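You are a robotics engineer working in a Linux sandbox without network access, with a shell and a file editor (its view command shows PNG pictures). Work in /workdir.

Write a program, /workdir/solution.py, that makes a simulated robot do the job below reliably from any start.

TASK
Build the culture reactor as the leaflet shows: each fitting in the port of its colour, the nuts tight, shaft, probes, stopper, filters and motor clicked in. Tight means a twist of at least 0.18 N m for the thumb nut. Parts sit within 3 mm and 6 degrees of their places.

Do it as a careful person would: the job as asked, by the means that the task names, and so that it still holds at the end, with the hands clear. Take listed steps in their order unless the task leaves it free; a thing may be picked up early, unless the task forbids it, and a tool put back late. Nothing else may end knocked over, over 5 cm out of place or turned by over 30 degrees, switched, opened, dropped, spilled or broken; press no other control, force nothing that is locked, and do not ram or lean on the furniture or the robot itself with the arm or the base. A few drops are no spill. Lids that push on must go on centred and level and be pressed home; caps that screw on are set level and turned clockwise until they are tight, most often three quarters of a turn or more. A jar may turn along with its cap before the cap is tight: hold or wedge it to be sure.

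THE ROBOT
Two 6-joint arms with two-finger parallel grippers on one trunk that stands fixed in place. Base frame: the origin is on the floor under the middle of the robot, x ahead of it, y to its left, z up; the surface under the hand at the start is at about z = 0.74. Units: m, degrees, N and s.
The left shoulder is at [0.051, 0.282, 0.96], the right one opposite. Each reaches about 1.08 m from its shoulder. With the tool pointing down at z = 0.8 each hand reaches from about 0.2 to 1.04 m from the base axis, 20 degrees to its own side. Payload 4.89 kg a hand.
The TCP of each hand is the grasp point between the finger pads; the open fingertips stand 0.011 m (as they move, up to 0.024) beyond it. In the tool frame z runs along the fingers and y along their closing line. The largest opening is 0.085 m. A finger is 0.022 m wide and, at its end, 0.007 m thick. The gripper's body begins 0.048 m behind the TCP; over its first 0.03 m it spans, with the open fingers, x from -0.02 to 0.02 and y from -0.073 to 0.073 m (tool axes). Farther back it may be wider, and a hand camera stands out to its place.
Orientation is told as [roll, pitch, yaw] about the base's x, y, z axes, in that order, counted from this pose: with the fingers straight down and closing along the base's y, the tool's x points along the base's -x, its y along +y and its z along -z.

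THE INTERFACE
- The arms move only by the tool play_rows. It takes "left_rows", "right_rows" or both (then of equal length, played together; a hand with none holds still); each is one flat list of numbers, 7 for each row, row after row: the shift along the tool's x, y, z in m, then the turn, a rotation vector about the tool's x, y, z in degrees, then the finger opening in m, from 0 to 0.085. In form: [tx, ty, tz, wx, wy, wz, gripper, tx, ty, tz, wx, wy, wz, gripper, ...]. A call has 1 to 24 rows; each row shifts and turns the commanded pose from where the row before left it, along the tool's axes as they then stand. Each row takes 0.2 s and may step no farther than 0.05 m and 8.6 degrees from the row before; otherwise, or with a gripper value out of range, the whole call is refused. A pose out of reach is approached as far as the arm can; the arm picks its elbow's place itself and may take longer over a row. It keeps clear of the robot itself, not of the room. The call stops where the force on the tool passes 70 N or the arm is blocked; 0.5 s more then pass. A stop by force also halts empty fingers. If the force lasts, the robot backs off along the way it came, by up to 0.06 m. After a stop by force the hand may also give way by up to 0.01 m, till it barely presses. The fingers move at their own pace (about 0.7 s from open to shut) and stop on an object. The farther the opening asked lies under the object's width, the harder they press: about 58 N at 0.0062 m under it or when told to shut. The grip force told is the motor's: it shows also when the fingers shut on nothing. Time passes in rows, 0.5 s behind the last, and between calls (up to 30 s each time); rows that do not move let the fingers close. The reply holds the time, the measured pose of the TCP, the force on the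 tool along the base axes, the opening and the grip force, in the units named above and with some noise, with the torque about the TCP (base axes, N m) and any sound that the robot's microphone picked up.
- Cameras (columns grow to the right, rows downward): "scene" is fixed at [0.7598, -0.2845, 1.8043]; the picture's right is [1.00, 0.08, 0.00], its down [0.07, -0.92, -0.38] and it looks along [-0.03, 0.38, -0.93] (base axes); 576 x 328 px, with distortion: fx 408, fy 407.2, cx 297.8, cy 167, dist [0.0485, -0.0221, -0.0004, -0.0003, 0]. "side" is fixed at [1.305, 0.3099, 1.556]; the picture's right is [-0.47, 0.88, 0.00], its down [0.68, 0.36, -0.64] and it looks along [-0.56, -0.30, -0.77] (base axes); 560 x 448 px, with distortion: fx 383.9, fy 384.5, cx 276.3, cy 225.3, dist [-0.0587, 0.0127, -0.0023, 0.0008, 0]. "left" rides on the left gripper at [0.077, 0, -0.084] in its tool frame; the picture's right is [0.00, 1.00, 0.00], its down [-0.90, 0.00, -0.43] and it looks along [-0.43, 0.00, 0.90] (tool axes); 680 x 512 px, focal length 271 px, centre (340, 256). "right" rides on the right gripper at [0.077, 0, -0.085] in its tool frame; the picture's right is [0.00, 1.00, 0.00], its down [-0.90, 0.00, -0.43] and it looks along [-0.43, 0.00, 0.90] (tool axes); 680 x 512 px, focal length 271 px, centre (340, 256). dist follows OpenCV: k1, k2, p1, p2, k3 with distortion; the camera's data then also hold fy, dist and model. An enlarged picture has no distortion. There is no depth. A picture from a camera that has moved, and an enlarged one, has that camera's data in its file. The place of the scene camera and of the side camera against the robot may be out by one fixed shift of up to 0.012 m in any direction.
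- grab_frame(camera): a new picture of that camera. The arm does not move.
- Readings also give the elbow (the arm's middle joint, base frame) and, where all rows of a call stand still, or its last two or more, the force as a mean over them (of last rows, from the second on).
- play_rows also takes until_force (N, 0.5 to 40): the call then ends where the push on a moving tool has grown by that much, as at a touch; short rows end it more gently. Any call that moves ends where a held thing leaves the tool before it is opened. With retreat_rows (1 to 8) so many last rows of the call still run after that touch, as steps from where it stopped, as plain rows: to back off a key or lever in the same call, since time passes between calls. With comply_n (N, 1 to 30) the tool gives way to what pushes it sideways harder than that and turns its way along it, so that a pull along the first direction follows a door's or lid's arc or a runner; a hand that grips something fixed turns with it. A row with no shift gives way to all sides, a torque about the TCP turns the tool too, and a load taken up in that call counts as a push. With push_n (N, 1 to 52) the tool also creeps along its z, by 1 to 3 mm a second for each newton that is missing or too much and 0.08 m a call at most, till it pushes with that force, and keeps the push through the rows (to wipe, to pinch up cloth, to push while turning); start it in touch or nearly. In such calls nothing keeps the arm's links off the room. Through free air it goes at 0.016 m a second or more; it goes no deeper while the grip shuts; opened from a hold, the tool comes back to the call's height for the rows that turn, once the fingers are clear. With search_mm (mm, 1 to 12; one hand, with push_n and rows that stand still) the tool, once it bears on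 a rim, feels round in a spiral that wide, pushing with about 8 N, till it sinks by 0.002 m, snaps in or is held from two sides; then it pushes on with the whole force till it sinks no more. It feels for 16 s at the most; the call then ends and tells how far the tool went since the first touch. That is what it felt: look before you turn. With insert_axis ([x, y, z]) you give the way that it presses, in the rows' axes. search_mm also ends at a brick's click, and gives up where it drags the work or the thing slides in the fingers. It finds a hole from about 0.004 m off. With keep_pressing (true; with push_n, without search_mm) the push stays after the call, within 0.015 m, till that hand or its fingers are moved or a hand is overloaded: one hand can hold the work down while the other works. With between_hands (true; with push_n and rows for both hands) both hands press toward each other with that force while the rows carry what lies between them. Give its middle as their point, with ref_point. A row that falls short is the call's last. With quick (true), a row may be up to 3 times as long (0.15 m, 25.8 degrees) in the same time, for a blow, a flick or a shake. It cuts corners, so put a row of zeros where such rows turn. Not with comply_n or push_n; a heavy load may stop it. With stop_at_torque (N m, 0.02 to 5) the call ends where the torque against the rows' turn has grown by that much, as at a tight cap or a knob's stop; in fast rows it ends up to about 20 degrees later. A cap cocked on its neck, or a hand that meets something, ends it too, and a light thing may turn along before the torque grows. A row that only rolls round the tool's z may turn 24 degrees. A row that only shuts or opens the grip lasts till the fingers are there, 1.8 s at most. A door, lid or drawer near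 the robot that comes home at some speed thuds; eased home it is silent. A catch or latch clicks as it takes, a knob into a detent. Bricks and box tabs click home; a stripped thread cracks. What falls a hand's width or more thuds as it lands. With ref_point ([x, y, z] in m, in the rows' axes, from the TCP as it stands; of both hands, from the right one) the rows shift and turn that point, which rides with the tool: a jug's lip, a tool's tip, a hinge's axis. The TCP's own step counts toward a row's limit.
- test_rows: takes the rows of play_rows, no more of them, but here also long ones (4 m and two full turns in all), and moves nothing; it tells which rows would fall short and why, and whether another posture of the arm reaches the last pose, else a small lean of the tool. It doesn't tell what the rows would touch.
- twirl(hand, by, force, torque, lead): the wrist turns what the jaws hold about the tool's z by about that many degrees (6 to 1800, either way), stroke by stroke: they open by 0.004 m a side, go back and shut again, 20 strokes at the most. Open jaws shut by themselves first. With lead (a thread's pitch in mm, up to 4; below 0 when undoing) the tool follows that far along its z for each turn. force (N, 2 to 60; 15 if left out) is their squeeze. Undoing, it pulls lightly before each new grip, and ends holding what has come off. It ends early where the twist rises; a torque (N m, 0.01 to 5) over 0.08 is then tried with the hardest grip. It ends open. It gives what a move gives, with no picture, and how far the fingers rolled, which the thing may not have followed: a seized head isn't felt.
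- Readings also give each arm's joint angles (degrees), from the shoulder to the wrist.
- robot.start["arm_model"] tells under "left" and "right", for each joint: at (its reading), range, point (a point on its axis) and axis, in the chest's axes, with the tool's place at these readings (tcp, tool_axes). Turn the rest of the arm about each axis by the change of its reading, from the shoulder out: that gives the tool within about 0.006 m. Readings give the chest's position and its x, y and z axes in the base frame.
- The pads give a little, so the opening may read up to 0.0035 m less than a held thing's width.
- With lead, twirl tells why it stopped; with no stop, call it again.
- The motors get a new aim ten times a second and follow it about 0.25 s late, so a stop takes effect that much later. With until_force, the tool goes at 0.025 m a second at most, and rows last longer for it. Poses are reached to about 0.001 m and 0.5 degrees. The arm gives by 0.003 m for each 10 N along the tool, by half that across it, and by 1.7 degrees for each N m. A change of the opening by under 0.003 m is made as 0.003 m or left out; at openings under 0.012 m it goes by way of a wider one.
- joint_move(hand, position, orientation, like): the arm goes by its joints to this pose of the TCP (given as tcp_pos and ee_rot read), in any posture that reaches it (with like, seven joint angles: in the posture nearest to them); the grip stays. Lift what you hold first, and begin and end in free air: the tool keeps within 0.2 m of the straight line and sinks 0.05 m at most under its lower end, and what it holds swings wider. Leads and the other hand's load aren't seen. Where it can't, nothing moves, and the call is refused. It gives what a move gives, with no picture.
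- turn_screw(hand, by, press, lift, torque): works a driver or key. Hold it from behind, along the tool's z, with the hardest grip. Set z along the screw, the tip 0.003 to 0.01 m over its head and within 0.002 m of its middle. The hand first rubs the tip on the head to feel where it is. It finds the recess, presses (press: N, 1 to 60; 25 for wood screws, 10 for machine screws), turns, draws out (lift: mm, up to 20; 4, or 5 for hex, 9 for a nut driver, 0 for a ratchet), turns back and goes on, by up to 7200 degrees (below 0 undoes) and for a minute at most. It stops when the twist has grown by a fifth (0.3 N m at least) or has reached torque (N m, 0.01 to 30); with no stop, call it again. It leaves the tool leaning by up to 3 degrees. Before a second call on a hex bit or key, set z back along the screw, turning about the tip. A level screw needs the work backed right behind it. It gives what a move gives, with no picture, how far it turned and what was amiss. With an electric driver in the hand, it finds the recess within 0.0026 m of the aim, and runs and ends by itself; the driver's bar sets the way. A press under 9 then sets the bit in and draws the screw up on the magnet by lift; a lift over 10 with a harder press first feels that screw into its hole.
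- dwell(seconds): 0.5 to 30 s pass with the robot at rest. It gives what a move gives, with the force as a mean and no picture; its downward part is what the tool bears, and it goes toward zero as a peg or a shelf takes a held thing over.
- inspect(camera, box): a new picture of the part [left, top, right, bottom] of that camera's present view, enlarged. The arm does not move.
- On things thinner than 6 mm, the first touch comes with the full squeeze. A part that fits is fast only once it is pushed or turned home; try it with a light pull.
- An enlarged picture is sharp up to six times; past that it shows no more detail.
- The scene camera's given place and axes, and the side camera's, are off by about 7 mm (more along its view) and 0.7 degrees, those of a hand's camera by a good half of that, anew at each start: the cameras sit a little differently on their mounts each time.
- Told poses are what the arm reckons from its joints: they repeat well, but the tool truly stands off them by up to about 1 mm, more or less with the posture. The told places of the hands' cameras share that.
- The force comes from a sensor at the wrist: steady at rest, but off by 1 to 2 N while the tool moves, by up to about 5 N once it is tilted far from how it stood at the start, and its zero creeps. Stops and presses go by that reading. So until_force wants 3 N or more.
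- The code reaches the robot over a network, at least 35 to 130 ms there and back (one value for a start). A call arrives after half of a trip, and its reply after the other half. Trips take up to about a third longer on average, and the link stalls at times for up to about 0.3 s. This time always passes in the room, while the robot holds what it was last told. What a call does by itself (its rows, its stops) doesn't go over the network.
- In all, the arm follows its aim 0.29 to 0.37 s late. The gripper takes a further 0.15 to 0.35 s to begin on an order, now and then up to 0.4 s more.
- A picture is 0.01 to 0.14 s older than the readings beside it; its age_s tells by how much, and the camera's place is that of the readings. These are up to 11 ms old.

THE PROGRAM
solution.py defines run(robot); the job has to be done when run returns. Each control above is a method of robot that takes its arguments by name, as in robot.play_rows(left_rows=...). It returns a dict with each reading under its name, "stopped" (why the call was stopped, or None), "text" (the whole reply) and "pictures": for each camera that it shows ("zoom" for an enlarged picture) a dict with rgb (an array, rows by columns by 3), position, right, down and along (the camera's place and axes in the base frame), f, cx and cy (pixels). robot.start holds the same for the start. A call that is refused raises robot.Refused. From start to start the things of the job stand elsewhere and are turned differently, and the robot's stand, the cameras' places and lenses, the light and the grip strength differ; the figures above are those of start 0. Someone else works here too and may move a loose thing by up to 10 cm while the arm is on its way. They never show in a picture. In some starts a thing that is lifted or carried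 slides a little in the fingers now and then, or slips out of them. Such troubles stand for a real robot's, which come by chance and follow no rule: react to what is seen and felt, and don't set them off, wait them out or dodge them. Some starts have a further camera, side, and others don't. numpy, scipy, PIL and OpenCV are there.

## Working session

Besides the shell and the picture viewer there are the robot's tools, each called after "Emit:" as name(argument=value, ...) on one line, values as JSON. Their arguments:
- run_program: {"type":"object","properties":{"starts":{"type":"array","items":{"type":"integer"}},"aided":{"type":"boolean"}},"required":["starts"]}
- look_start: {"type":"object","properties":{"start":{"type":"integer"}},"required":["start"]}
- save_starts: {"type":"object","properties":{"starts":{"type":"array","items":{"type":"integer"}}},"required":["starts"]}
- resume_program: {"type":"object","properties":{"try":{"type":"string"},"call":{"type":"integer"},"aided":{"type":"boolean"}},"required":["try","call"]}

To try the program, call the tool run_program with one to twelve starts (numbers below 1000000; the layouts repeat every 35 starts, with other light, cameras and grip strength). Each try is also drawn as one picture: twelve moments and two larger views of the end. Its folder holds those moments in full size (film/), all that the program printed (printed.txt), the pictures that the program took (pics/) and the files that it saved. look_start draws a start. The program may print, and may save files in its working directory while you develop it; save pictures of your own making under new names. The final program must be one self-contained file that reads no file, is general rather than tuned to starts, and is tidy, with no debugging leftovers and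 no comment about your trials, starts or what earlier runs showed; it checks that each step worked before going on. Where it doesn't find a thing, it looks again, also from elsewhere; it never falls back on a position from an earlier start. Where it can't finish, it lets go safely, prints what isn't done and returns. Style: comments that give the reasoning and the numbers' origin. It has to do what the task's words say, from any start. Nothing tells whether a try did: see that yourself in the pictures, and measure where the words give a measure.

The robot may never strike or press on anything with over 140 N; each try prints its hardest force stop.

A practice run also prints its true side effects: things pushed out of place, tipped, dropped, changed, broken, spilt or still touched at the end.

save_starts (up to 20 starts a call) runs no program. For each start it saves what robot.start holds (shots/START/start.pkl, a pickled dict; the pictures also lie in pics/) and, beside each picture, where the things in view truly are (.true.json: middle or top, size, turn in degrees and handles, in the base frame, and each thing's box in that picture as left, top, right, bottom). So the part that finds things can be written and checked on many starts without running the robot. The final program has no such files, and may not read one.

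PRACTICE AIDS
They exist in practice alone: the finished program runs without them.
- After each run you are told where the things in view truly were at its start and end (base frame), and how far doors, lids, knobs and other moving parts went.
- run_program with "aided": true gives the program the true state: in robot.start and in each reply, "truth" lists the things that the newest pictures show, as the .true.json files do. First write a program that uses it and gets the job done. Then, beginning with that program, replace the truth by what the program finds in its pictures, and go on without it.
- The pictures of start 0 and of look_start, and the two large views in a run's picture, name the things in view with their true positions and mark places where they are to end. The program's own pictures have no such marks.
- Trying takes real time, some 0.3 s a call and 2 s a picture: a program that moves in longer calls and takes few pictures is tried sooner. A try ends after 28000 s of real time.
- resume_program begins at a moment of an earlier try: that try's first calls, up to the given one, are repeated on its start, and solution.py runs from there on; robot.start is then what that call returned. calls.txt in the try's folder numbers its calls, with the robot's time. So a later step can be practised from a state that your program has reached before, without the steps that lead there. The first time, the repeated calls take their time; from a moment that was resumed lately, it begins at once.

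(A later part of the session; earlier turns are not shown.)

```bash
cd /workdir; cat dev/p2_world.py
```

```text
from p1_kin import *


# ---------------------------------------------------------------- shapes
# One description of each thing serves to find it in pictures and to keep the hand off it. All sizes are in mm
# and were measured on the kit with the hand camera; the origin is the middle of the underside, z points up.

class Shape:
    def __init__(self):
        self.drums = []    # x, y, bottom, top, radius, inner radius (above 0 for the glass, which hides nothing)
        self.blocks = []   # pose, half sizes
        self.rims = []     # circles that show as edges: x, y, z, radius
        self.flanks = []   # turned faces, which show by their outline: x, y, z0, r0, z1, r1
        self.creases = []  # straight edges: both ends
        self.spots = []    # point, colour

    def turned(self, profile, at=(0, 0)):
        """Adds a turned body from its (height, radius) corners, bottom to top."""
        for z, r in profile:
            self.rim(z, r, at)
        for (z0, r0), (z1, r1) in zip(profile, profile[1:]):
            if z1 > z0:
                self.flanks.append(np.array([*at, z0, r0, z1, r1]) * MM)
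                self.drum(z0, z1, min(r0, r1), at)
        return self

    def rim(self, z, r, at=(0, 0)):
        self.rims.append(np.array([*at, z, r]) * MM)
        return self

    def drum(self, bottom, top, r, at=(0, 0), inner=0):
        self.drums.append(np.array([*at, bottom, top, r, inner]) * MM)
        return self

    def block(self, low, high, T=np.eye(4), edges=True):
        low, high = np.array(low) * MM, np.array(high) * MM
        self.blocks.append((T @ pose((low + high) / 2), np.abs(high - low) / 2))
        if edges:
            for axis, a, b in itertools.product(range(3), (0, 1), (0, 1)):
                ends = [np.where(np.roll([e, a, b], axis), high, low) for e in (0, 1)]
                self.creases.append(apply(T, ends))
        return self

    def crease(self, corners, T=np.eye(4)):
        corners = apply(T, np.array(corners) * MM)
        self.creases += [corners[k:k + 2] for k in range(len(corners) - 1)]
        return self

    def spot(self, colour, z, r=0, at=(0, 0), count=1):
        for a in np.arange(count) * 360 / count:
            self.spots.append(((np.array([*at, z]) + r * heading(a)) * MM, colour))
        return self

    def pieces(self):
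        """Points all over the surface of each drum and block, closer together on the thinner ones."""
        def spread(a, b, gap):
            return np.linspace(a, b, max(2, math.ceil((b - a) / gap) + 1))
        points = []
        for x, y, bottom, top, r, _ in self.drums:
            gap = np.clip(r / 2, 4 * MM, 14 * MM)
            rings = [(z, r) for z in spread(bottom, top, gap)] + [(z, r / 2) for z in (bottom, top)]
            points.append(np.array([(x + s * math.cos(a), y + s * math.sin(a), z)
                                    for z, s in rings for a in spread(0, 2 * math.pi, gap / s)[1:]]))
        for T, half in self.blocks:
            gap = np.clip(half.min(), 4 * MM, 14 * MM)
            grid = np.stack(np.meshgrid(*[spread(-h, h, gap) for h in half]), -1).reshape(-1, 3)
            points.append(apply(T, grid[(np.abs(grid) > half - 1e-6).any(1)]))
        return points

    def skin(self):
        return np.concatenate(self.pieces)

    def ball(self):
        """Middle and radius of a ball round the shape."""
        middle = (self.skin.min(0) + self.skin.max(0)) / 2
        return middle, np.linalg.norm(self.skin - middle, axis=1).max()

    def distance(self, points):
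        """Distance from the surface, below 0 inside."""
        excess = [np.abs(apply(inverse(T), points)) - half for T, half in self.blocks]
        for x, y, bottom, top, r, inner in self.drums:
            out = np.hypot(points[:, 0] - x, points[:, 1] - y)
            across = np.maximum(out - r, inner - out) if inner else out - r
            excess.append(np.stack([across, np.maximum(bottom - points[:, 2], points[:, 2] - top)], 1))
        return np.min([np.linalg.norm(np.maximum(e, 0), axis=1) + np.minimum(e.max(1), 0) for e in excess], 0)

    def hides(self, points, eye, slack):
        """Which points lie behind the shape, shrunk by `slack`, as seen from the eye."""
        def slab(start, ray, low, high):
            ray = np.where(np.abs(ray) < 1e-9, 1e-9, ray)
            a, b = (low - start) / ray, (high - start) / ray
            return np.minimum(a, b), np.maximum(a, b)
        ray, hidden = eye - points, np.zeros(len(points), bool)
        for T, half in self.blocks:
            enter, leave = slab(apply(inverse(T), points), ray @ T[:3, :3], slack - half, half - slack)
            enter, leave = enter.max(1), leave.min(1)
            hidden |= (np.maximum(enter, 0) < leave) & (leave < 1)  # a block round the eye is the camera's housing
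        drums = np.array([d for d in self.drums if not d[5]])
        if len(drums):
            x, y, bottom, top, r, _ = drums.T
            dx, dy, flat = points[:, :1] - x, points[:, 1:2] - y, (ray[:, :2] ** 2).sum(1, keepdims=True) + 1e-12
            nearest = -(dx * ray[:, :1] + dy * ray[:, 1:2]) / flat
            half = np.sqrt(np.maximum(nearest ** 2 - (dx * dx + dy * dy - (r - slack) ** 2) / flat, 0))
            enter, leave = slab(points[:, 2:], ray[:, 2:], bottom + slack, top - slack)
            enter, leave = np.maximum(enter, nearest - half), np.minimum(leave, nearest + half)
            hidden |= (np.maximum(enter, 0) < np.minimum(leave, 1)).any(1)
        return hidden

    def outline(self, eye, gap):
        """Points, `gap` apart, on all lines that may show as edges from the eye, and the lines' directions."""
        def middles(length):
            n = max(1, round(length / gap))
            return (np.arange(n)[:, None] + 0.5) / n
        points, ways, lines = [], [], list(self.creases)
        for x, y, z, r in self.rims:
            a = 2 * math.pi * middles(max(2 * math.pi * r, 8 * gap))
            points.append(np.hstack([x + r * np.cos(a), y + r * np.sin(a), z + 0 * a]))
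            ways.append(np.hstack([-np.sin(a), np.cos(a), 0 * a]))
        for x, y, z0, r0, z1, r1 in self.flanks:
            toward = eye - (x, y, z0)
            grazing = (r0 + (r1 - r0) / (z1 - z0) * toward[2]) / max(math.hypot(*toward[:2]), 1e-6)
            if abs(grazing) < 0.95:
                for sign in (1, -1):
                    out = heading(bearing(toward) + sign * math.degrees(math.acos(grazing)))
                    lines.append([(x, y, z0) + r0 * out, (x, y, z1) + r1 * out])
        for a, b in lines:
            points.append(a + (b - a) * middles(np.linalg.norm(b - a)))
            ways.append(np.tile(unit(b - a), (len(points[-1]), 1)))
        return np.concatenate(points), np.concatenate(ways)


STUD_CIRCLE, STUD_ANGLES = 74, (90, 215, 325)  # uneven, so that the head plate fits one way only
PORT_CIRCLE = 36
PORTS = {'red': 0, 'blue': 60, 'yellow': 120, 'green': 180, 'orange': 240, 'black': 300}
BEARING_FLOOR, BEARING_TOP, VESSEL_TOP, STUD_TOP = 27, 45, 110, 132
VESSEL_OUTSIDE, VESSEL_INSIDE = 56, 48.8
PLATE_TOP, COLLAR_TOP, BOSS_TOP = 6, 11, 24


def round_about(radius, degrees):
    return radius * heading(degrees)[:2]


def base_shape():
    shape = Shape().block((-85, -90, 0), (85, 90, 20)).drum(20, 32, 62, inner=VESSEL_INSIDE)
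    shape.drum(20, VESSEL_TOP, VESSEL_OUTSIDE, inner=VESSEL_INSIDE)
    shape.rim(VESSEL_TOP, VESSEL_OUTSIDE).rim(VESSEL_TOP, VESSEL_INSIDE).spot('gasket', VESSEL_TOP, 52.4, count=16)
    shape.drum(20, BEARING_TOP, 11).rim(BEARING_TOP, 11)
    for a in STUD_ANGLES:
        shape.turned([(20, 6), (VESSEL_TOP, 6), (VESSEL_TOP, 3), (STUD_TOP, 3)], round_about(STUD_CIRCLE, a))
    return shape


def plate_shape():
    shape = Shape().drum(0, PLATE_TOP, 62).turned([(PLATE_TOP, 16), (BOSS_TOP, 16)]).rim(BOSS_TOP, 5.3)
    for a in STUD_ANGLES:
        shape.rim(PLATE_TOP, 3.45, round_about(STUD_CIRCLE, a))
        for out, r in ((35, 39), (58, 24), (STUD_CIRCLE, 14)):
            shape.drum(0, PLATE_TOP, r, round_about(out, a))
    for colour, a in PORTS.items():
        at = round_about(PORT_CIRCLE, a)
        shape.turned([(PLATE_TOP, 10), (COLLAR_TOP, 10)], at).spot(colour, COLLAR_TOP, 8.5, at, 4)
    return shape


def impeller_shape(blades, blade):
    shape = Shape().rim(19, 9).rim(19, 5.5).drum(0, 19, 9).drum(0, 10, 20, inner=9)
    for a in np.arange(blades) * 360 / blades:
        shape.crease(blade, pose(rotation=turn(UP, a)))
    return shape


def probe_shape(stem, colour):
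    profile = [(0, 4), (2, 6), (stem, 6), (stem, 9), (stem + 36, 9), (stem + 36, 4.5), (stem + 42, 4.5)]
    return Shape().turned(profile).spot(colour, stem + 36, 7, count=4)


def leaflet_shape():
    """An A3 sheet on a stand, leaning back by 30 degrees; the origin is the middle of its lower edge."""
    shape = Shape().block((-210, 0, 0), (210, 1, 300), pose(rotation=turn((1, 0, 0), -30)))
    return shape.block((-210, 150, 0), (210, 191, 250), edges=False)


@functools.lru_cache(maxsize=None)
def hand_shape(opening):
    """The gripper with its camera in the tool's frame, for an opening in whole mm."""
    inner, tip = opening / 2, tip_length(opening * MM) / MM
    shape = Shape().block((-30, -max(63, inner + 31), -100), (30, max(63, inner + 31), -60), edges=False)
    shape.drum(-200, -85, 43).block((53, -24, -115), (101, 24, -66), edges=False)
    for side in (1, -1):
        shape.block((-11, side * inner, tip - 37.5), (11, side * (inner + 7.5), tip), edges=False)
        shape.block((-16, side * (inner + 1), -60), (16, side * (inner + 31), tip - 37.5), edges=False)
    return shape


class Kind:
    """A kind of part. The pads may hold it between the heights `band`, where it is `width` wide, and reach no
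    lower than `floor`. `lying` is the radius it rests on when on its side; `period` is the turn about its axis
    after which it looks the same (0: any turn); `stands` tells whether it is safe on its end."""

    def __init__(self, shape, width, band, floor, lying=0, period=0, stands=True):
        self.shape, self.period, self.stands = shape, period, stands
        self.width, self.band, self.floor, self.lying = width * MM, np.array(band) * MM, floor * MM, lying * MM
        self.length = shape.skin[:, 2].max()


def filter_shape():
    return Shape().turned([(0, 1.7), (2, 3), (9, 3), (9, 5), (12, 12.5), (15.5, 12.5), (17.5, 12.5), (21, 12.5),
                           (24, 5), (24, 3), (31, 2.5)])


def condenser_shape():
    shape = Shape().turned([(0, 4), (2, 6), (38, 6), (38, 9), (53, 9), (53, 10.5), (72, 10.5), (72, 7.5), (86, 7.5)])
    return shape.rim(86, 4.5).spot('orange', 86, 6, count=4)


def air_pipe_shape():
    shape = Shape().turned([(0, 4), (2, 6), (73, 6), (73, 9), (86, 9), (86, 7.5), (121, 7.5)])
    return shape.rim(121, 4.5).spot('green', 121, 6, count=4)


def motor_shape():
    return Shape().turned([(0, 19.3), (32, 19.3), (52.5, 19.3), (65, 19.3), (78, 19.3), (80, 17.3), (80, 8), (83, 8)])


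KINDS = {
    'stirrer shaft': Kind(Shape().turned([(0, 5), (121, 5)]), 10, (98, 120), 98, 5, stands=False),
    'steel impeller': Kind(impeller_shape(6, [(10, 0, 10), (20, 0, 10), (20, 0, 0)]), 18, (10, 19), 11, period=60),
    'spacer sleeve': Kind(Shape().turned([(0, 8.5), (20, 8.5)]).rim(20, 5.5), 17, (1, 20), 4, 8.5),
    'plastic impeller': Kind(impeller_shape(3, [(9, 4.5, 9), (20, 4.5, 9), (20, -4.5, 1), (9, -4.5, 1)]), 18,
                             (10, 19), 11, period=120),
    'head plate': Kind(plate_shape(), 32, (7, 24), 12, period=360),
    'thumb nut': Kind(Shape().turned([(0, 7.5), (6, 7.5), (6, 13), (18, 13)]).rim(18, 3.4), 26, (6, 18), 4, 13),
    'drive coupling': Kind(Shape().turned([(0, 10), (18, 10)]).rim(18, 6.8), 20, (1, 18), 3, 10),
    'blanking stopper': Kind(Shape().turned([(0, 4), (2, 6), (14, 6), (14, 9), (16, 9), (20, 9), (34, 9)]), 18,
                             (14, 34), 15, 9, stands=False),
    'temperature probe': Kind(probe_shape(58, 'yellow'), 18, (70, 94), 72, 9, stands=False),
    'oxygen probe': Kind(probe_shape(68, 'blue'), 18, (80, 104), 82, 9, stands=False),
    'acidity probe': Kind(probe_shape(68, 'red'), 18, (80, 104), 82, 9, stands=False),
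    'vent condenser': Kind(condenser_shape(), 21, (53, 72), 52, 10.5, stands=False),
    'air pipe': Kind(air_pipe_shape(), 15, (98, 121), 98, 9, stands=False),
    'filter': Kind(filter_shape(), 25, (12, 21), 3, 12.5, stands=False),
    'motor': Kind(motor_shape(), 38.6, (40, 78), 54, 19.3),
}

# The rack's two rows of holes, 47 mm apart; the parts in them stand 4 mm above the bench.
RACK = {'stirrer shaft': (46, 23.5), 'air pipe': (0, 23.5), 'oxygen probe': (-46, 23.5),
        'temperature probe': (46, -23.5), 'acidity probe': (0, -23.5), 'vent condenser': (-46, -23.5)}
RACK_FLOOR = 4
HOLDER_TOP, HOLDER_HOLES = 18, ((-42, 6.5), (0, 3.5), (42, 3.5))


def rack_shape():
    shape = Shape().block((-68, -44, 0), (68, 44, 38))
    for name, at in RACK.items():
        shape.spots += [(p + np.array([*at, RACK_FLOOR]) * MM, colour) for p, colour in KINDS[name].shape.spots]
    return shape


def holder_shape():
    shape = Shape().block((-62, -20, 0), (62, 20, HOLDER_TOP))
    for x, r in HOLDER_HOLES:
        shape.rim(HOLDER_TOP, r, (x, 0))
    return shape


# ---------------------------------------------------------------- what stands where

class Thing:
    def __init__(self, name, shape, T):
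        self.name, self.shape, self.T = name, shape, T
        self.kind = KINDS.get(name)
        self.carrier = None  # the thing that it sits in and moves with

    @property
    def middle(self):
        return apply(self.T, self.shape.ball[0])

    def moved(self, T):
        return Thing(self.name, self.shape, T)


class World:
    def __init__(self):
        beam = Shape().block((-100, -550, 0), (160, 550, 1000), edges=False)  # carries the two arms
        self.things = [Thing('robot', beam, np.eye(4))]
        self.bench = None  # corners of the bench's top

    def named(self, name):
        return [t for t in self.things if t.name == name]

    def move(self, thing, T):
        change = T @ inverse(thing.T)
        thing.T = T
        for other in self.things:
            if other.carrier is thing:
                self.move(other, change @ other.T)

    def clearance(self, points, ignore=(), cap=0.03):
        """Distance of each point from the nearest thing, up to `cap`."""
        flat = points.reshape(-1, 3)
        room = np.full(len(flat), cap)
        low, high = flat.min(0), flat.max(0)
        for thing in self.things:
            middle, reach = thing.middle, thing.shape.ball[1] + cap
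            if thing not in ignore and np.linalg.norm(middle - np.clip(middle, low, high)) < reach:
                near = np.flatnonzero(((flat - middle) ** 2).sum(1) < reach ** 2)
                if len(near):
                    room[near] = np.minimum(room[near], thing.shape.distance(apply(inverse(thing.T), flat[near])))
        return room.reshape(points.shape[:-1])
```

```bash
cd /workdir; cat dev/p3_vision.py; cat dev/p4_arm.py
```

```text
from p2_world import *


# ---------------------------------------------------------------- pictures

# Colours as (log R/G, log B/G), read from pictures of the kit; light and cameras shift them by up to about 0.2.
COLOURS = {'red': (1.2, -0.1), 'blue': (-0.75, 0.7), 'yellow': (0.17, -1.25), 'green': (-0.95, -0.75),
           'orange': (0.63, -0.7), 'gasket': (0.8, -0.42), 'black': (0.0, 0.0)}


def sample(image, uv):
    """Values between pixels; 0 outside the picture."""
    flat = uv.reshape(-1, 2).astype(np.float32)
    rows = np.resize(flat, (len(flat) // 1024 + 1, 1024, 2))  # OpenCV takes no very long single row
    values = cv2.remap(image, rows, None, cv2.INTER_LINEAR).reshape(-1, *image.shape[2:])
    return values[:len(flat)].reshape(*uv.shape[:-1], *image.shape[2:])


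def slopes(image):
    return cv2.Scharr(image, -1, 1, 0, scale=1 / 32), cv2.Scharr(image, -1, 0, 1, scale=1 / 32)


def edge_grain(image, noise):
    """Edge strength (0 to 1) times the cosine and the sine of twice the edge normal's direction, and the strength
    itself. In the first two, edges that run any way at random average to 0."""
    gx, gy = slopes(image)
    xx, yy, xy = (cv2.transform(product, np.ones((1, 3))) for product in (gx * gx, gy * gy, gx * gy))
    return cv2.merge([value / (xx + yy + np.float32(noise)) for value in (xx - yy, 2 * xy, xx + yy)])


class View:
    """One picture of a hand camera, with the hand as it stood."""

    def __init__(self, picture, arm):
        u, _, vt = np.linalg.svd(np.stack([picture['right'], picture['down'], picture['along']], 1))
        self.told, self.arm = pose(picture['position'], u @ vt), arm
        self.f, self.centre = picture['f'], np.array([picture['cx'], picture['cy']])
        self.rgb, self.size = picture['rgb'], np.array(picture['rgb'].shape[1::-1])
        self.hand = Thing('hand', hand_shape(round(arm.opening / MM)), arm.at)
        self.grains = {}

    @property
    def T(self):
        return self.told @ self.arm.camera_fix

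    def project(self, points):
        seen = apply(inverse(self.T), points)
        return seen[..., :2] / np.maximum(seen[..., 2:], 0.01) * self.f + self.centre

    def inside(self, uv, border=0):
        return ((uv > border) & (uv < self.size - 1 - border)).all(-1)

    def pixel(self, point):
        """The size of a pixel at that point."""
        return max(apply(inverse(self.T), point)[2], 0.05) / self.f

    def smooth(self, sigma=0.8):
        """The root of the brightness, whose noise is much the same in light and shade."""
        return cv2.GaussianBlur(np.sqrt(self.rgb.astype(np.float32) + 4), (0, 0), sigma)

    def chroma(self):
        logs = np.log(cv2.GaussianBlur(self.rgb, (0, 0), 1).astype(np.float32) + 8)
        return logs[..., [0, 2]] - logs[..., [1]]

    def grain(self, level):
        """The edges at 1 / 2^level of the picture's size, and the slope that counts as half an edge."""
        if level not in self.grains:
            image = self.smooth()
            for _ in range(level):
                image = cv2.pyrDown(image)
            gx, gy = slopes(image)
            noise = max(8 * np.median((gx * gx + gy * gy)[::4, ::4].sum(2)), 0.02)
            self.grains[level] = cv2.GaussianBlur(edge_grain(image, noise), (0, 0), 0.7), math.sqrt(noise)
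        return self.grains[level]

    def unhidden(self, points, things, own=None):
        eye, free = self.T[:3, 3], np.ones(len(points), bool)
        middle = points.mean(0)
        spread, way = np.linalg.norm(points - middle, axis=1).max(), unit(middle - eye)
        for thing in [self.hand, *things]:
            if np.linalg.norm(np.cross(thing.middle - eye, way)) < thing.shape.ball[1] + spread:
                back = inverse(thing.T)
                slack = -1.5 * MM if thing is self.hand else 0.25 * MM
                free &= ~thing.shape.hides(apply(back, points), apply(back, eye), slack)
        return free

    def outline(self, thing, others, gap):
        """The thing's visible edge points, where they show, and the edges' normals there."""
        points, ways = thing.shape.outline(apply(inverse(thing.T), self.T[:3, 3]), gap)
        points, ways = apply(thing.T, points), ways @ thing.T[:3, :3].T
        uv = self.project(points)
        along = (self.project(points + 0.1 * MM * ways) - uv) * self.pixel(thing.middle) / (0.1 * MM)
        keep = self.inside(uv, 3) & (np.linalg.norm(along, axis=1) > 0.25) & self.unhidden(points, [thing, *others])
        return points[keep], uv[keep], unit(along[keep][:, ::-1] * [1, -1])


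def agreement(thing, views, others, shifts=np.zeros((1, 3)), tolerance=0.4 * MM):
    """For each shift of the thing: the share of its visible outline that runs along edges in the pictures,
    within about the tolerance. Also gives that outline's length."""
    total, count = np.zeros(len(shifts)), 0
    gap = max(thing.shape.ball[1] / 9, 1.5 * MM)
    for view in views:
        points, _, normals = view.outline(thing, others, gap)
        if len(points):
            level = int(np.clip(round(math.log2(tolerance / view.pixel(thing.middle))), 0, 4))
            grain = sample(view.grain(level)[0], view.project(points + shifts[:, None]) / 2 ** level)
            nx, ny = normals.T
            total += grain[..., 0] @ (nx * nx - ny * ny) + grain[..., 1] @ (2 * nx * ny)
            count += len(points)
    return total / max(count, 12), count * gap / max(len(views), 1)


def shift_grid(reach, step, first=(1, 0, 0), second=(0, 1, 0)):
    k = np.arange(-math.ceil(reach / step), math.ceil(reach / step) + 1) * step
    a, b = np.meshgrid(k, k)
    near = np.hypot(a, b) < reach + step / 2
    return a[near][:, None] * first + b[near][:, None] * second


def best_pose(thing, poses, views, others, shifts, tolerance):
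    """Tries each pose with each shift; gives the best and its agreement."""
    trials = []
    for T in poses:
        scores = agreement(thing.moved(T), views, others, shifts, tolerance)[0]
        trials.append((scores.max(), shifted(T, shifts[scores.argmax()])))
    score, T = max(trials, key=lambda trial: trial[0])
    return T, score


def edge_offsets(view, image, uv, normals, reach):
    """How many pixels along each normal the nearest good edge lies, and its weight."""
    steps = np.arange(-math.ceil(reach) - 2, math.ceil(reach) + 2.1, 0.5)
    profile = sample(image, uv[:, None] + steps[:, None] * normals[:, None])
    slope = np.linalg.norm(profile[:, 2:] - profile[:, :-2], axis=2)
    steps, noise = steps[1:-1], view.grain(0)[1]
    peak = (slope[:, 1:-1] >= slope[:, :-2]) & (slope[:, 1:-1] >= slope[:, 2:])
    strength = slope[:, 1:-1] ** 2 / (slope[:, 1:-1] ** 2 + (2 * noise) ** 2) * peak
    k, i = (strength * np.exp(-0.5 * (steps[1:-1] / reach) ** 2)).argmax(1), np.arange(len(uv))
    a, b, c = slope[i, k], slope[i, k + 1], slope[i, k + 2]
    offset = steps[k + 1] + 0.25 * (a - c) / np.minimum(a - 2 * b + c, -1e-6)
    return offset, strength[i, k] * view.inside(uv, reach + 2)


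def refine(freedoms, views, others, reaches, arms=()):
    """Moves things, and the cameras of the given arms on their mounts, till outlines lie on edges.
    `freedoms` gives for each thing a 6 x n matrix: the shifts and turns (about its middle) that it may make,
    each as large as it is likely to be. `reaches` are the distances over which edges are sought, in turn."""
    # The cameras are out by "a good half" of 7 mm and 0.7 degrees, says the robot's description.
    mount = np.diag([4 * MM] * 3 + [math.radians(0.4)] * 3)
    blocks = {**freedoms, **{arm: mount for arm in arms}}
    ends = np.cumsum([0] + [m.shape[1] for m in blocks.values()])
    place = {key: slice(a, b) for key, a, b in zip(blocks, ends, ends[1:])}
    images, gone = [view.smooth() for view in views], np.zeros(ends[-1])
    for reach in reaches:
        rows, offsets, weights = [], [], []
        for (view, image), thing in itertools.product(zip(views, images), freedoms):
            rest = [t for t in [*others, *freedoms] if t is not thing]
            points, uv, normals = view.outline(thing, rest, max(thing.shape.ball[1] / 25, 0.7 * MM))
            if len(points) < 6:
                continue
            pixel = view.pixel(thing.middle)
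            offset, weight = edge_offsets(view, image, uv, normals, max(reach / pixel, 1.5))
            seen = apply(inverse(view.T), points)
            pull = np.c_[normals, -(normals * seen[:, :2]).sum(1) / seen[:, 2]] * view.f * pixel / seen[:, 2:]
            row = np.zeros((len(points), ends[-1]))
            if view.arm in arms:
                row[:, place[view.arm]] = -np.c_[pull, np.cross(seen, pull)] @ mount
            pull = pull @ view.T[:3, :3].T
            row[:, place[thing]] = np.c_[pull, np.cross(points - thing.middle, pull)] @ freedoms[thing]
            # Neighbouring points err alike, so all of one outline count as some 25 of 0.12 mm or 0.4 pixels.
            error = max(0.12 * MM, 0.4 * pixel)
            rows.append(row / error)
            offsets.append(offset * pixel / error)
            weights.append(np.c_[weight * min(1, 25 / len(points)), 0 * weight + max(reach / error / 3, 1)])
        if not rows:
            return
        J, e, (weight, scale) = np.concatenate(rows), np.concatenate(offsets), np.concatenate(weights).T
        step = np.zeros(ends[-1])
        for _ in range(6):
            w = weight / (1 + ((e - J @ step) / scale) ** 2)
            step = np.linalg.solve(J.T @ (w[:, None] * J) + np.eye(len(step)), J.T @ (w * e) - gone)
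        gone += step
        for key, matrix in blocks.items():
            change = matrix @ step[place[key]]
            change = pose(change[:3], Rotation.from_rotvec(change[3:]).as_matrix())
            if key in freedoms:
                key.T = pose(key.middle) @ change @ pose(-key.middle) @ key.T
            else:
                key.camera_fix = key.camera_fix @ change


def freedom(across, up=0.0, yaw=0.0):
    """The freedom of a thing that rests on something level."""
    return np.diag([across, across, up, 0, 0, math.radians(yaw)])[:, [0, 1, 2, 5]]
from p3_vision import *


# ---------------------------------------------------------------- one arm

class Trouble(Exception):
    """A step went wrong; it can be tried again after a new look."""


OPEN = 0.085
CAMERA = pose((0.077, 0, -0.084), np.array([[0, -0.903, -0.43], [1, 0, 0], [0, -0.43, 0.903]]))  # in the tool
PICTURE, FOCAL = np.array([680, 512]), 271
CRUISE = 1.12  # TCP height that passes over everything; the leaflet, the tallest thing, ends at 1.0


class Arm:
    def __init__(self, robot, side, world):
        self.robot, self.side, self.world = robot, side, world
        self.sign = 1 if side == 'left' else -1
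        self.linkage = Linkage((0.06, 0.42 * self.sign, 0.96))  # the first joint, from robot.start["arm_model"]
        self.camera_fix = np.eye(4)
        self.held, self.hold = None, None  # the part in the fingers and its pose in the tool's frame
        self.heard = ''
        self.read(robot.start)
        self.aim, self.grip = self.at, min(self.opening, OPEN)  # what the arm was last told

    def read(self, reply):
        axes = Rotation.from_euler('xyz', reply[self.side + '_ee_rot'], degrees=True).as_matrix() @ FINGERS_DOWN
        self.at = pose(reply[self.side + '_tcp_pos'], axes)
        self.force, self.torque = np.array(reply[self.side + '_wrist_force']), np.array(reply[self.side + '_wrist_torque'])
        self.opening = reply[self.side + '_opening']
        self.heard += ' '.join(text for text in reply.get('text', '').split('\n') if 'heard' in text)
        if self.held:
            self.held.T = self.at @ self.hold
        return reply

    def play(self, path=(), grip=None, still=0, step=0.04, degrees=8.2, **options):
        """Runs through the poses in rows of at most that step and turn. Gives the reason of an early stop."""
        self.grip = self.grip if grip is None else float(np.clip(grip, 0, OPEN))
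        fine = [T for A, B in zip([self.aim, *path], path) for T in line(A, B, step / 4, degrees / 4)]
        rows = []
        for T, following in zip(fine, [*fine[1:], None]):
            if following is None or (np.linalg.norm(motion(self.aim, following).reshape(2, 3), axis=1) > (step, degrees)).any():
                rows.append([*motion(self.aim, T), self.grip])
                self.aim = T
        rows += [[0] * 6 + [self.grip]] * still
        stopped = None
        for k in range(0, len(rows), 24):
            flat = [float(value) for row in rows[k:k + 24] for value in row]
            stopped = self.read(self.robot.play_rows(**{self.side + '_rows': flat}, **options))['stopped']
            if stopped:
                break
        if stopped or 'push_n' in options:
            self.aim = self.at
        return stopped

    def look(self, point, radius):
        """An enlarged picture that holds a ball of that radius round the point."""
        seen = apply(inverse(self.at @ CAMERA @ self.camera_fix), point)
        slant = np.linalg.norm(seen) / seen[2]  # things look stretched toward the picture's border
        half = PICTURE / 2 * np.clip(radius * FOCAL * slant / seen[2] / (PICTURE[1] / 2), 1 / 6, 1)
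        middle = np.clip(seen[:2] / seen[2] * FOCAL + PICTURE / 2, half, PICTURE - half)
        return self.picture([*(middle - half), *(middle + half)])

    def picture(self, box):
        reply = self.robot.inspect(camera=self.side, box=[int(round(edge)) for edge in box])
        return View(reply['pictures']['zoom'], self)


def viewpoint(point, yaw, lean, off, distance):
    """The hand's pose from which the camera sees the point at that distance, `off` degrees from the tool's z
    toward the fingers."""
    axes = hand_axes(yaw, lean)
    ray = axes @ turn((0, 1, 0), -off) @ UP
    return pose(point - distance * ray - axes @ CAMERA[:3, 3], axes)
```

```bash
cd /workdir; cat dev/p5_survey.py; cat solution.py; cat dev/dv.py dev/tr.py dev/t1.py dev/fake.py
```

```text
from p4_arm import *


# ---------------------------------------------------------------- finding things on the bench

class Plan:
    """Several pictures laid over each other as seen from above. Only what lies at the chosen height coincides."""
    CELL = 3 * MM

    def __init__(self, views, low=(0.15, -0.65), high=(1.4, 0.7)):
        self.views, self.low = views, np.array(low[:2])
        self.size = tuple(int(n) for n in (np.array(high[:2]) - self.low) / self.CELL)
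        self.chromas, self.layers = [view.chroma() for view in views], {}

    def laid(self, images, z):
        """The images, one for each view, on the level z, and where each of them reaches."""
        maps, masks = [], []
        for view, image in zip(self.views, images):
            lens = np.array([[view.f, 0, view.centre[0]], [0, view.f, view.centre[1]], [0, 0, 1]])
            level = np.array([[self.CELL, 0, self.low[0]], [0, self.CELL, self.low[1]], [0, 0, z], [0, 0, 1]])
            H = lens @ inverse(view.T)[:3] @ level
            ahead = np.add.outer(H[2, 1] * np.arange(self.size[1]), H[2, 0] * np.arange(self.size[0])) + H[2, 2] > 0
            both = cv2.warpPerspective(np.dstack([image, np.ones(image.shape[:2], np.float32)]), H, self.size,
                                       flags=cv2.INTER_LINEAR | cv2.WARP_INVERSE_MAP)
            maps.append(both[..., :-1])
            masks.append((both[..., -1:] > 0.99) & ahead[..., None])
        return np.array(maps), np.array(masks)

    def mean(self, images, z):
        maps, masks = self.laid(images, z)
        return (maps * masks).sum(0) / np.maximum(masks.sum(0), min(2, len(maps))).astype(np.float32)

    def colour(self, name, z):
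        """How much each place looks like that colour; 'bench' is any bluish, 'other' any other colour."""
        if (name, z) not in self.layers:
            if name in COLOURS:
                images = [np.exp(-((c - np.float32(COLOURS[name])) ** 2).sum(2) / 0.18) for c in self.chromas]
            else:
                images = [((c[..., 1] - c[..., 0] > 0.1) == (name == 'bench')).astype(np.float32) for c in self.chromas]
            self.layers[name, z] = self.mean([cv2.GaussianBlur(i, (0, 0), 1.5) for i in images], z)[..., 0]
        return self.layers[name, z]

    def grain(self, z):
        """As View.grain, for edges that lie on that level."""
        if z not in self.layers:
            maps, masks = self.laid([view.smooth(1.2) for view in self.views], z)
            total, count = 0, 0
            for image, mask in zip(maps, masks):
                mask = cv2.erode(mask.astype(np.uint8), np.ones((3, 3)))[..., None]
                total, count = total + edge_grain(image, 0.05) * mask, count + mask
            self.layers[z] = cv2.GaussianBlur(total / np.maximum(count, 2).astype(np.float32), (0, 0), 0.7)
        return self.layers[z]

    def cell(self, point):
        return (np.asarray(point)[..., :2] - self.low) / self.CELL

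    def point(self, cell):
        return np.asarray(cell) * self.CELL + self.low

    def hunt(self, marks, yaws, allowed):
        """The best place and turn for a pattern. `marks(yaw)` lists its (map, offset, weight)."""
        x, y, w, h = cv2.boundingRect(allowed.astype(np.uint8))
        best = -np.inf, None
        for yaw in yaws:
            score = np.zeros((h, w), np.float32)
            for layer, offset, weight in marks(yaw):
                middle = np.array([x + (w - 1) / 2, y + (h - 1) / 2]) + np.round(offset[:2] / self.CELL)
                cv2.scaleAdd(cv2.getRectSubPix(layer, (w, h), middle), weight, score, score)
            _, top, _, (u, v) = cv2.minMaxLoc(score, allowed[y:y + h, x:x + w].astype(np.uint8))
            if top > best[0]:
                best = top, standing(*self.point((x + u, y + v)), yaw=yaw)
        return best

    def hunt_colours(self, spots, yaws, allowed):
        def marks(yaw):
            return [(self.colour(colour, round(TABLE + p[2], 3)), turn(UP, yaw) @ p, 1 / len(spots)) for p, colour in spots]
        return self.hunt(marks, yaws, allowed)

    def hunt_outline(self, corners, z, yaws, allowed):
        """As above, for a polygon of edges on one level."""
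        grain = cv2.split(self.grain(z))
        sides = list(zip(corners, np.roll(corners, -1, 0)))
        points = [(a + (b - a) * k, bearing(b - a) + 90) for a, b in sides
                  for k in np.linspace(0.1, 0.9, round(np.linalg.norm(b - a) / 0.012))]

        def marks(yaw):
            return [(grain[k], turn(UP, yaw)[:2, :2] @ p, heading(2 * (normal + yaw))[k] / len(points))
                    for p, normal in points for k in (0, 1)]
        return self.hunt(marks, yaws, allowed)

    def area(self, polygon, grown=0.0):
        mask = np.zeros(self.size[::-1], np.uint8)
        cv2.fillConvexPoly(mask, cv2.convexHull(np.round(self.cell(polygon)).astype(np.int32)), 1)
        if grown > 0:
            return cv2.distanceTransform(1 - mask, cv2.DIST_L2, 3) * self.CELL <= grown
        return cv2.distanceTransform(mask, cv2.DIST_L2, 3) * self.CELL > -grown

    def bench(self):
        """The corners of the rectangle round the large bluish patches."""
        blue = cv2.morphologyEx((self.colour('bench', TABLE) > 0.6).astype(np.uint8), cv2.MORPH_OPEN, np.ones((7, 7)))
        patches, _ = cv2.findContours(blue, cv2.RETR_EXTERNAL, cv2.CHAIN_APPROX_SIMPLE)
        least = max(map(cv2.contourArea, patches)) / 12
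        return self.point(cv2.boxPoints(cv2.minAreaRect(np.concatenate([p for p in patches if cv2.contourArea(p) > least]))))

    def clutter(self, known, allowed):
        """Places with edges that the known things do not account for, strongest first."""
        images = []
        for view in self.views:
            free = np.ones(view.rgb.shape[:2], np.uint8)
            for thing in [view.hand, *known]:
                for piece in thing.shape.pieces:
                    piece = apply(thing.T, piece)
                    if apply(inverse(view.T), piece)[:, 2].min() > 0.02:
                        cv2.fillConvexPoly(free, cv2.convexHull(view.project(piece).astype(np.int32)), 0)
            free = cv2.erode(free, np.ones((7, 7))).astype(np.float32)
            images.append(np.dstack([view.grain(0)[0][..., 2] * free, free]))
        maps, masks = self.laid([cv2.GaussianBlur(image, (0, 0), 1.2) for image in images], TABLE + 0.012)
        edges, seen = cv2.split(cv2.GaussianBlur((maps * masks).sum(0), (0, 0), 8 * MM / self.CELL))
        density = edges / np.maximum(seen, min(1.5, len(maps)))
        self.density = density
        floor = np.median(density[allowed & (seen > 0.5)]) if (allowed & (seen > 0.5)).any() else 0
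        peaks = (density == cv2.dilate(density, np.ones((11, 11)))) & (density > floor + 0.04) & allowed
        v, u = np.nonzero(peaks)
        order = np.argsort(-density[v, u])
        return [(self.point((u[k], v[k])), density[v[k], u[k]] - floor) for k in order]


def rectangle(length, width):
    return np.array([(-1, -1), (1, -1), (1, 1), (-1, 1)]) * [length * MM / 2, width * MM / 2]


def leaflet_spots():
    """Paper along the sheet's lower edge, bench before it and beside its ends."""
    along = np.linspace(-0.2, 0.2, 11)
    spots = [((x, 0.008, 0), 'other') for x in along] + [((x, -0.008, 0), 'bench') for x in along]
    for x, y in itertools.product((-1, 1), (0.02, 0.06, 0.1, 0.14)):
        spots += [((x * 0.2, y, 0), 'other'), ((x * 0.22, y, 0), 'bench')]
    return [(np.array(p), colour) for p, colour in spots]


def spins(T, angles):
    return [T @ pose(rotation=turn(UP, a)) for a in angles]


def find_big_things(views, world):
    """Finds the bench and all the large things on it. Gives them with their agreements."""
    plan = Plan(views)
    world.bench = plan.bench()
    free, found = plan.area(world.bench, -0.03), []

    def take(name, shape, T, yaws=(-4, 0, 4), reach=6 * MM):
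        thing = Thing(name, shape, T)
        near = [view for view in views if view.inside(view.project(thing.middle))]
        thing.T, _ = best_pose(thing, spins(T, yaws), near, found, shift_grid(reach, 2 * MM), 2 * MM)
        found.append(thing)
        free[plan.area(apply(thing.T, shape.skin), 0.01)] = False

    base, plate, rack = base_shape(), plate_shape(), rack_shape()
    take('base', base, plan.hunt_colours(base.spots, [0], free)[1], range(0, 360, 5), 2 * MM)
    coloured = [spot for spot in plate.spots if spot[1] != 'black']
    take('head plate', plate, plan.hunt_colours(coloured, range(0, 360, 8), free)[1])
    take('rack', rack, plan.hunt_colours(rack.spots, range(0, 360, 5), free)[1])
    side = bearing(world.bench[1] - world.bench[0])
    squarely = [side + quarter + skew for quarter in (0, 90, 180, 270) for skew in (-6, -3, 0, 3, 6)]
    take('leaflet', leaflet_shape(), plan.hunt_colours(leaflet_spots(), squarely, free)[1], (-1.5, 0, 1.5), 12 * MM)
    top = TABLE + HOLDER_TOP * MM
    take('holder', holder_shape(), plan.hunt_outline(rectangle(124, 40), top, range(0, 180, 4), free)[1], (-2, 0, 2, 178, 180, 182))
    arms = list({view.arm for view in views})
    refine({thing: freedom(5 * MM, yaw=3) for thing in found}, views, [], (6 * MM, 4 * MM, 2.5 * MM, 1.5 * MM, 1 * MM), arms)
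    return found
import sys, faulthandler, pickle, os; sys.path.insert(0, '/workdir/dev')
faulthandler.dump_traceback_later(900, exit=True)
from p4_arm import *
def run(robot):
    w = World(); arms = [Arm(robot, s, w) for s in ('left', 'right')]; log = []
    park = lambda a: pose((.32, .55 * a.sign, 1.15), hand_axes(0))
    def go(a, T):
        assert a.linkage.reaches(T), T
        a.play(a.linkage.sweep(a.aim, T), still=2)
    for a in arms: a.play(line(a.aim, shifted(a.aim, UP * (1.13 - a.aim[2, 3])), .03))
    go(arms[1], park(arms[1]))
    for a in arms:
        s = a.sign
        for x, y, yaw, lean in ((.62, .38, 0, -8), (.98, .36, 0, 14), (.92, .10, -30, 14), (.68, .08, -90, -8), (.42, .08, -150, -8), (.40, .30, -150, -8)):
            T = viewpoint(np.array([x, y * s, TABLE]), yaw * s, lean, 8, .48 / math.cos(math.radians(lean + 8)))
            if not a.linkage.reaches(T): continue
            go(a, T); v = a.picture([140, 0, 540, 301])
            log.append(dict(side=a.side, told=v.told, f=v.f, centre=v.centre, jpg=cv2.imencode('.png', v.rgb)[1], at=a.at, opening=a.opening))
        go(a, park(a))
    pickle.dump(log, open('/workdir/data/sv_%s.pkl' % os.getcwd().split('start')[-1], 'wb'))
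"""offline helpers"""
import pickle, time, sys
from p5_survey import *
from mont import mont
from tr import truth
class FA:
    def __init__(s, side): s.side = side; s.camera_fix = np.eye(4); s.opening = .085; s.at = np.eye(4)
def mkview(l, arm):
    arm.at, arm.opening = l['at'], l['opening']; T = l['told']
    return View(dict(position=T[:3, 3], right=T[:3, 0], down=T[:3, 1], along=T[:3, 2], f=l['f'], cx=l['centre'][0], cy=l['centre'][1], rgb=cv2.imdecode(l['jpg'], 1)), arm)
def load(s):
    arms = {k: FA(k) for k in ('left', 'right')}
    return [mkview(l, arms[l['side']]) for l in pickle.load(open('/workdir/data/sv_%d.pkl' % s, 'rb'))], arms
def overlay(v, things, others=(), k=1, gap=None):
    im = cv2.resize(np.ascontiguousarray(v.rgb[:, :, ::-1]), None, fx=k, fy=k, interpolation=cv2.INTER_CUBIC)
    for t in things:
        for u in v.outline(t, [o for o in [*things, *others] if o is not t], gap or 7 * v.pixel(t.middle) / k)[1]:
            cv2.circle(im, tuple(np.round(((u + .5) * k - .5) * 16).astype(int).tolist()), 10, (255, 0, 255), -1, cv2.LINE_AA, 4)
    return im
def fixtxt(a): return '%s mm %s deg' % (np.round(a.camera_fix[:3, 3] * 1e3, 1), np.round(Rotation.from_matrix(a.camera_fix[:3, :3]).as_rotvec(degrees=True), 2))
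import json,glob
def truth(s):
    out={}
    for f in glob.glob('/workdir/shots/%d/pics/*.true.json'%s):
        t=json.load(open(f)); t=t if isinstance(t,list) else t.get('things',t)
        for x in t: out[(x['name'],tuple(x['centre']))]=x
    return list(out.values())
from dv import *
cv2.setNumThreads(1)
ims = []
for s in map(int, sys.argv[1:]):
    V, arms = load(s); w = World(); t0 = time.process_time(); found = find_big_things(V, w)
    print(s, 'cpu %.1f' % (time.process_time() - t0), [fixtxt(a) for a in arms.values()])
    T = {x['name']: x for x in truth(s)}
    for t in found:
        tr = T.get({'base': 'reactor base', 'rack': 'air pipe'}.get(t.name, t.name))
        print('  ', t.name, np.round(t.T[:2, 3], 4), round(bearing(t.T[:, 0]), 1), 'agree %.2f' % agreement(t, V, [o for o in found if o is not t], tolerance=.001)[0][0], tr and (tr['centre'][:2], tr['yaw']))
    p = Plan(V); c = p.clutter(found, p.area(w.bench, -.012)); print("  ", [round(float(b), 2) for a, b in c])
    d = cv2.cvtColor((np.clip(p.density * 3, 0, 1) * 255).astype(np.uint8), cv2.COLOR_GRAY2BGR); cv2.polylines(d, [p.cell(w.bench).astype(np.int32)], True, (0, 255, 0))
    for a, b in c: cv2.circle(d, tuple(p.cell(a).astype(int).tolist()), 8, (0, 0, 255))
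    ims += [overlay(V[3], found), overlay(V[8], found), d[::-1]]
mont(ims, 3, 660)
"""stub robot: checks row limits and reach only"""
import pickle
from p1_kin import *
class Fake:
    class Refused(Exception): pass
    def __init__(s, start=0):
        s.start = pickle.load(open('/workdir/shots/%d/start.pkl' % start, 'rb')); s.r = {k: v for k, v in s.start.items() if k != 'pictures'}; s.r['stopped'] = None; s.r['text'] = ''
        s.T = {h: pose(s.r[h + '_tcp_pos'], Rotation.from_euler('xyz', s.r[h + '_ee_rot'], degrees=True).as_matrix() @ FINGERS_DOWN) for h in ('left', 'right')}; s.n = 0
    def play_rows(s, **k):
        for h, sg in (('left', 1), ('right', -1)):
            if h + '_rows' in k:
                rows = np.reshape(k[h + '_rows'], (-1, 7)); assert 1 <= len(rows) <= 24
                for r in rows:
                    assert np.linalg.norm(r[:3]) <= .05 and np.linalg.norm(r[3:6]) <= (24 if np.abs(r[[0, 1, 2, 3, 4]]).max() < 1e-6 else 8.6) and 0 <= r[6] <= .085, r
                    s.T[h] = s.T[h] @ pose(r[:3], Rotation.from_rotvec(r[3:6], degrees=True).as_matrix()); s.n += 1
                    assert Linkage((.06, .42 * sg, .96)).reaches(s.T[h]), s.T[h]
                s.r[h + '_tcp_pos'] = s.T[h][:3, 3]; s.r[h + '_ee_rot'] = Rotation.from_matrix(s.T[h][:3, :3] @ FINGERS_DOWN).as_euler('xyz', degrees=True); s.r[h + '_opening'] = r[6]
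        return dict(s.r)
    def inspect(s, camera, box): return dict(pictures=dict(zoom=s.start['pictures'][camera]))
```

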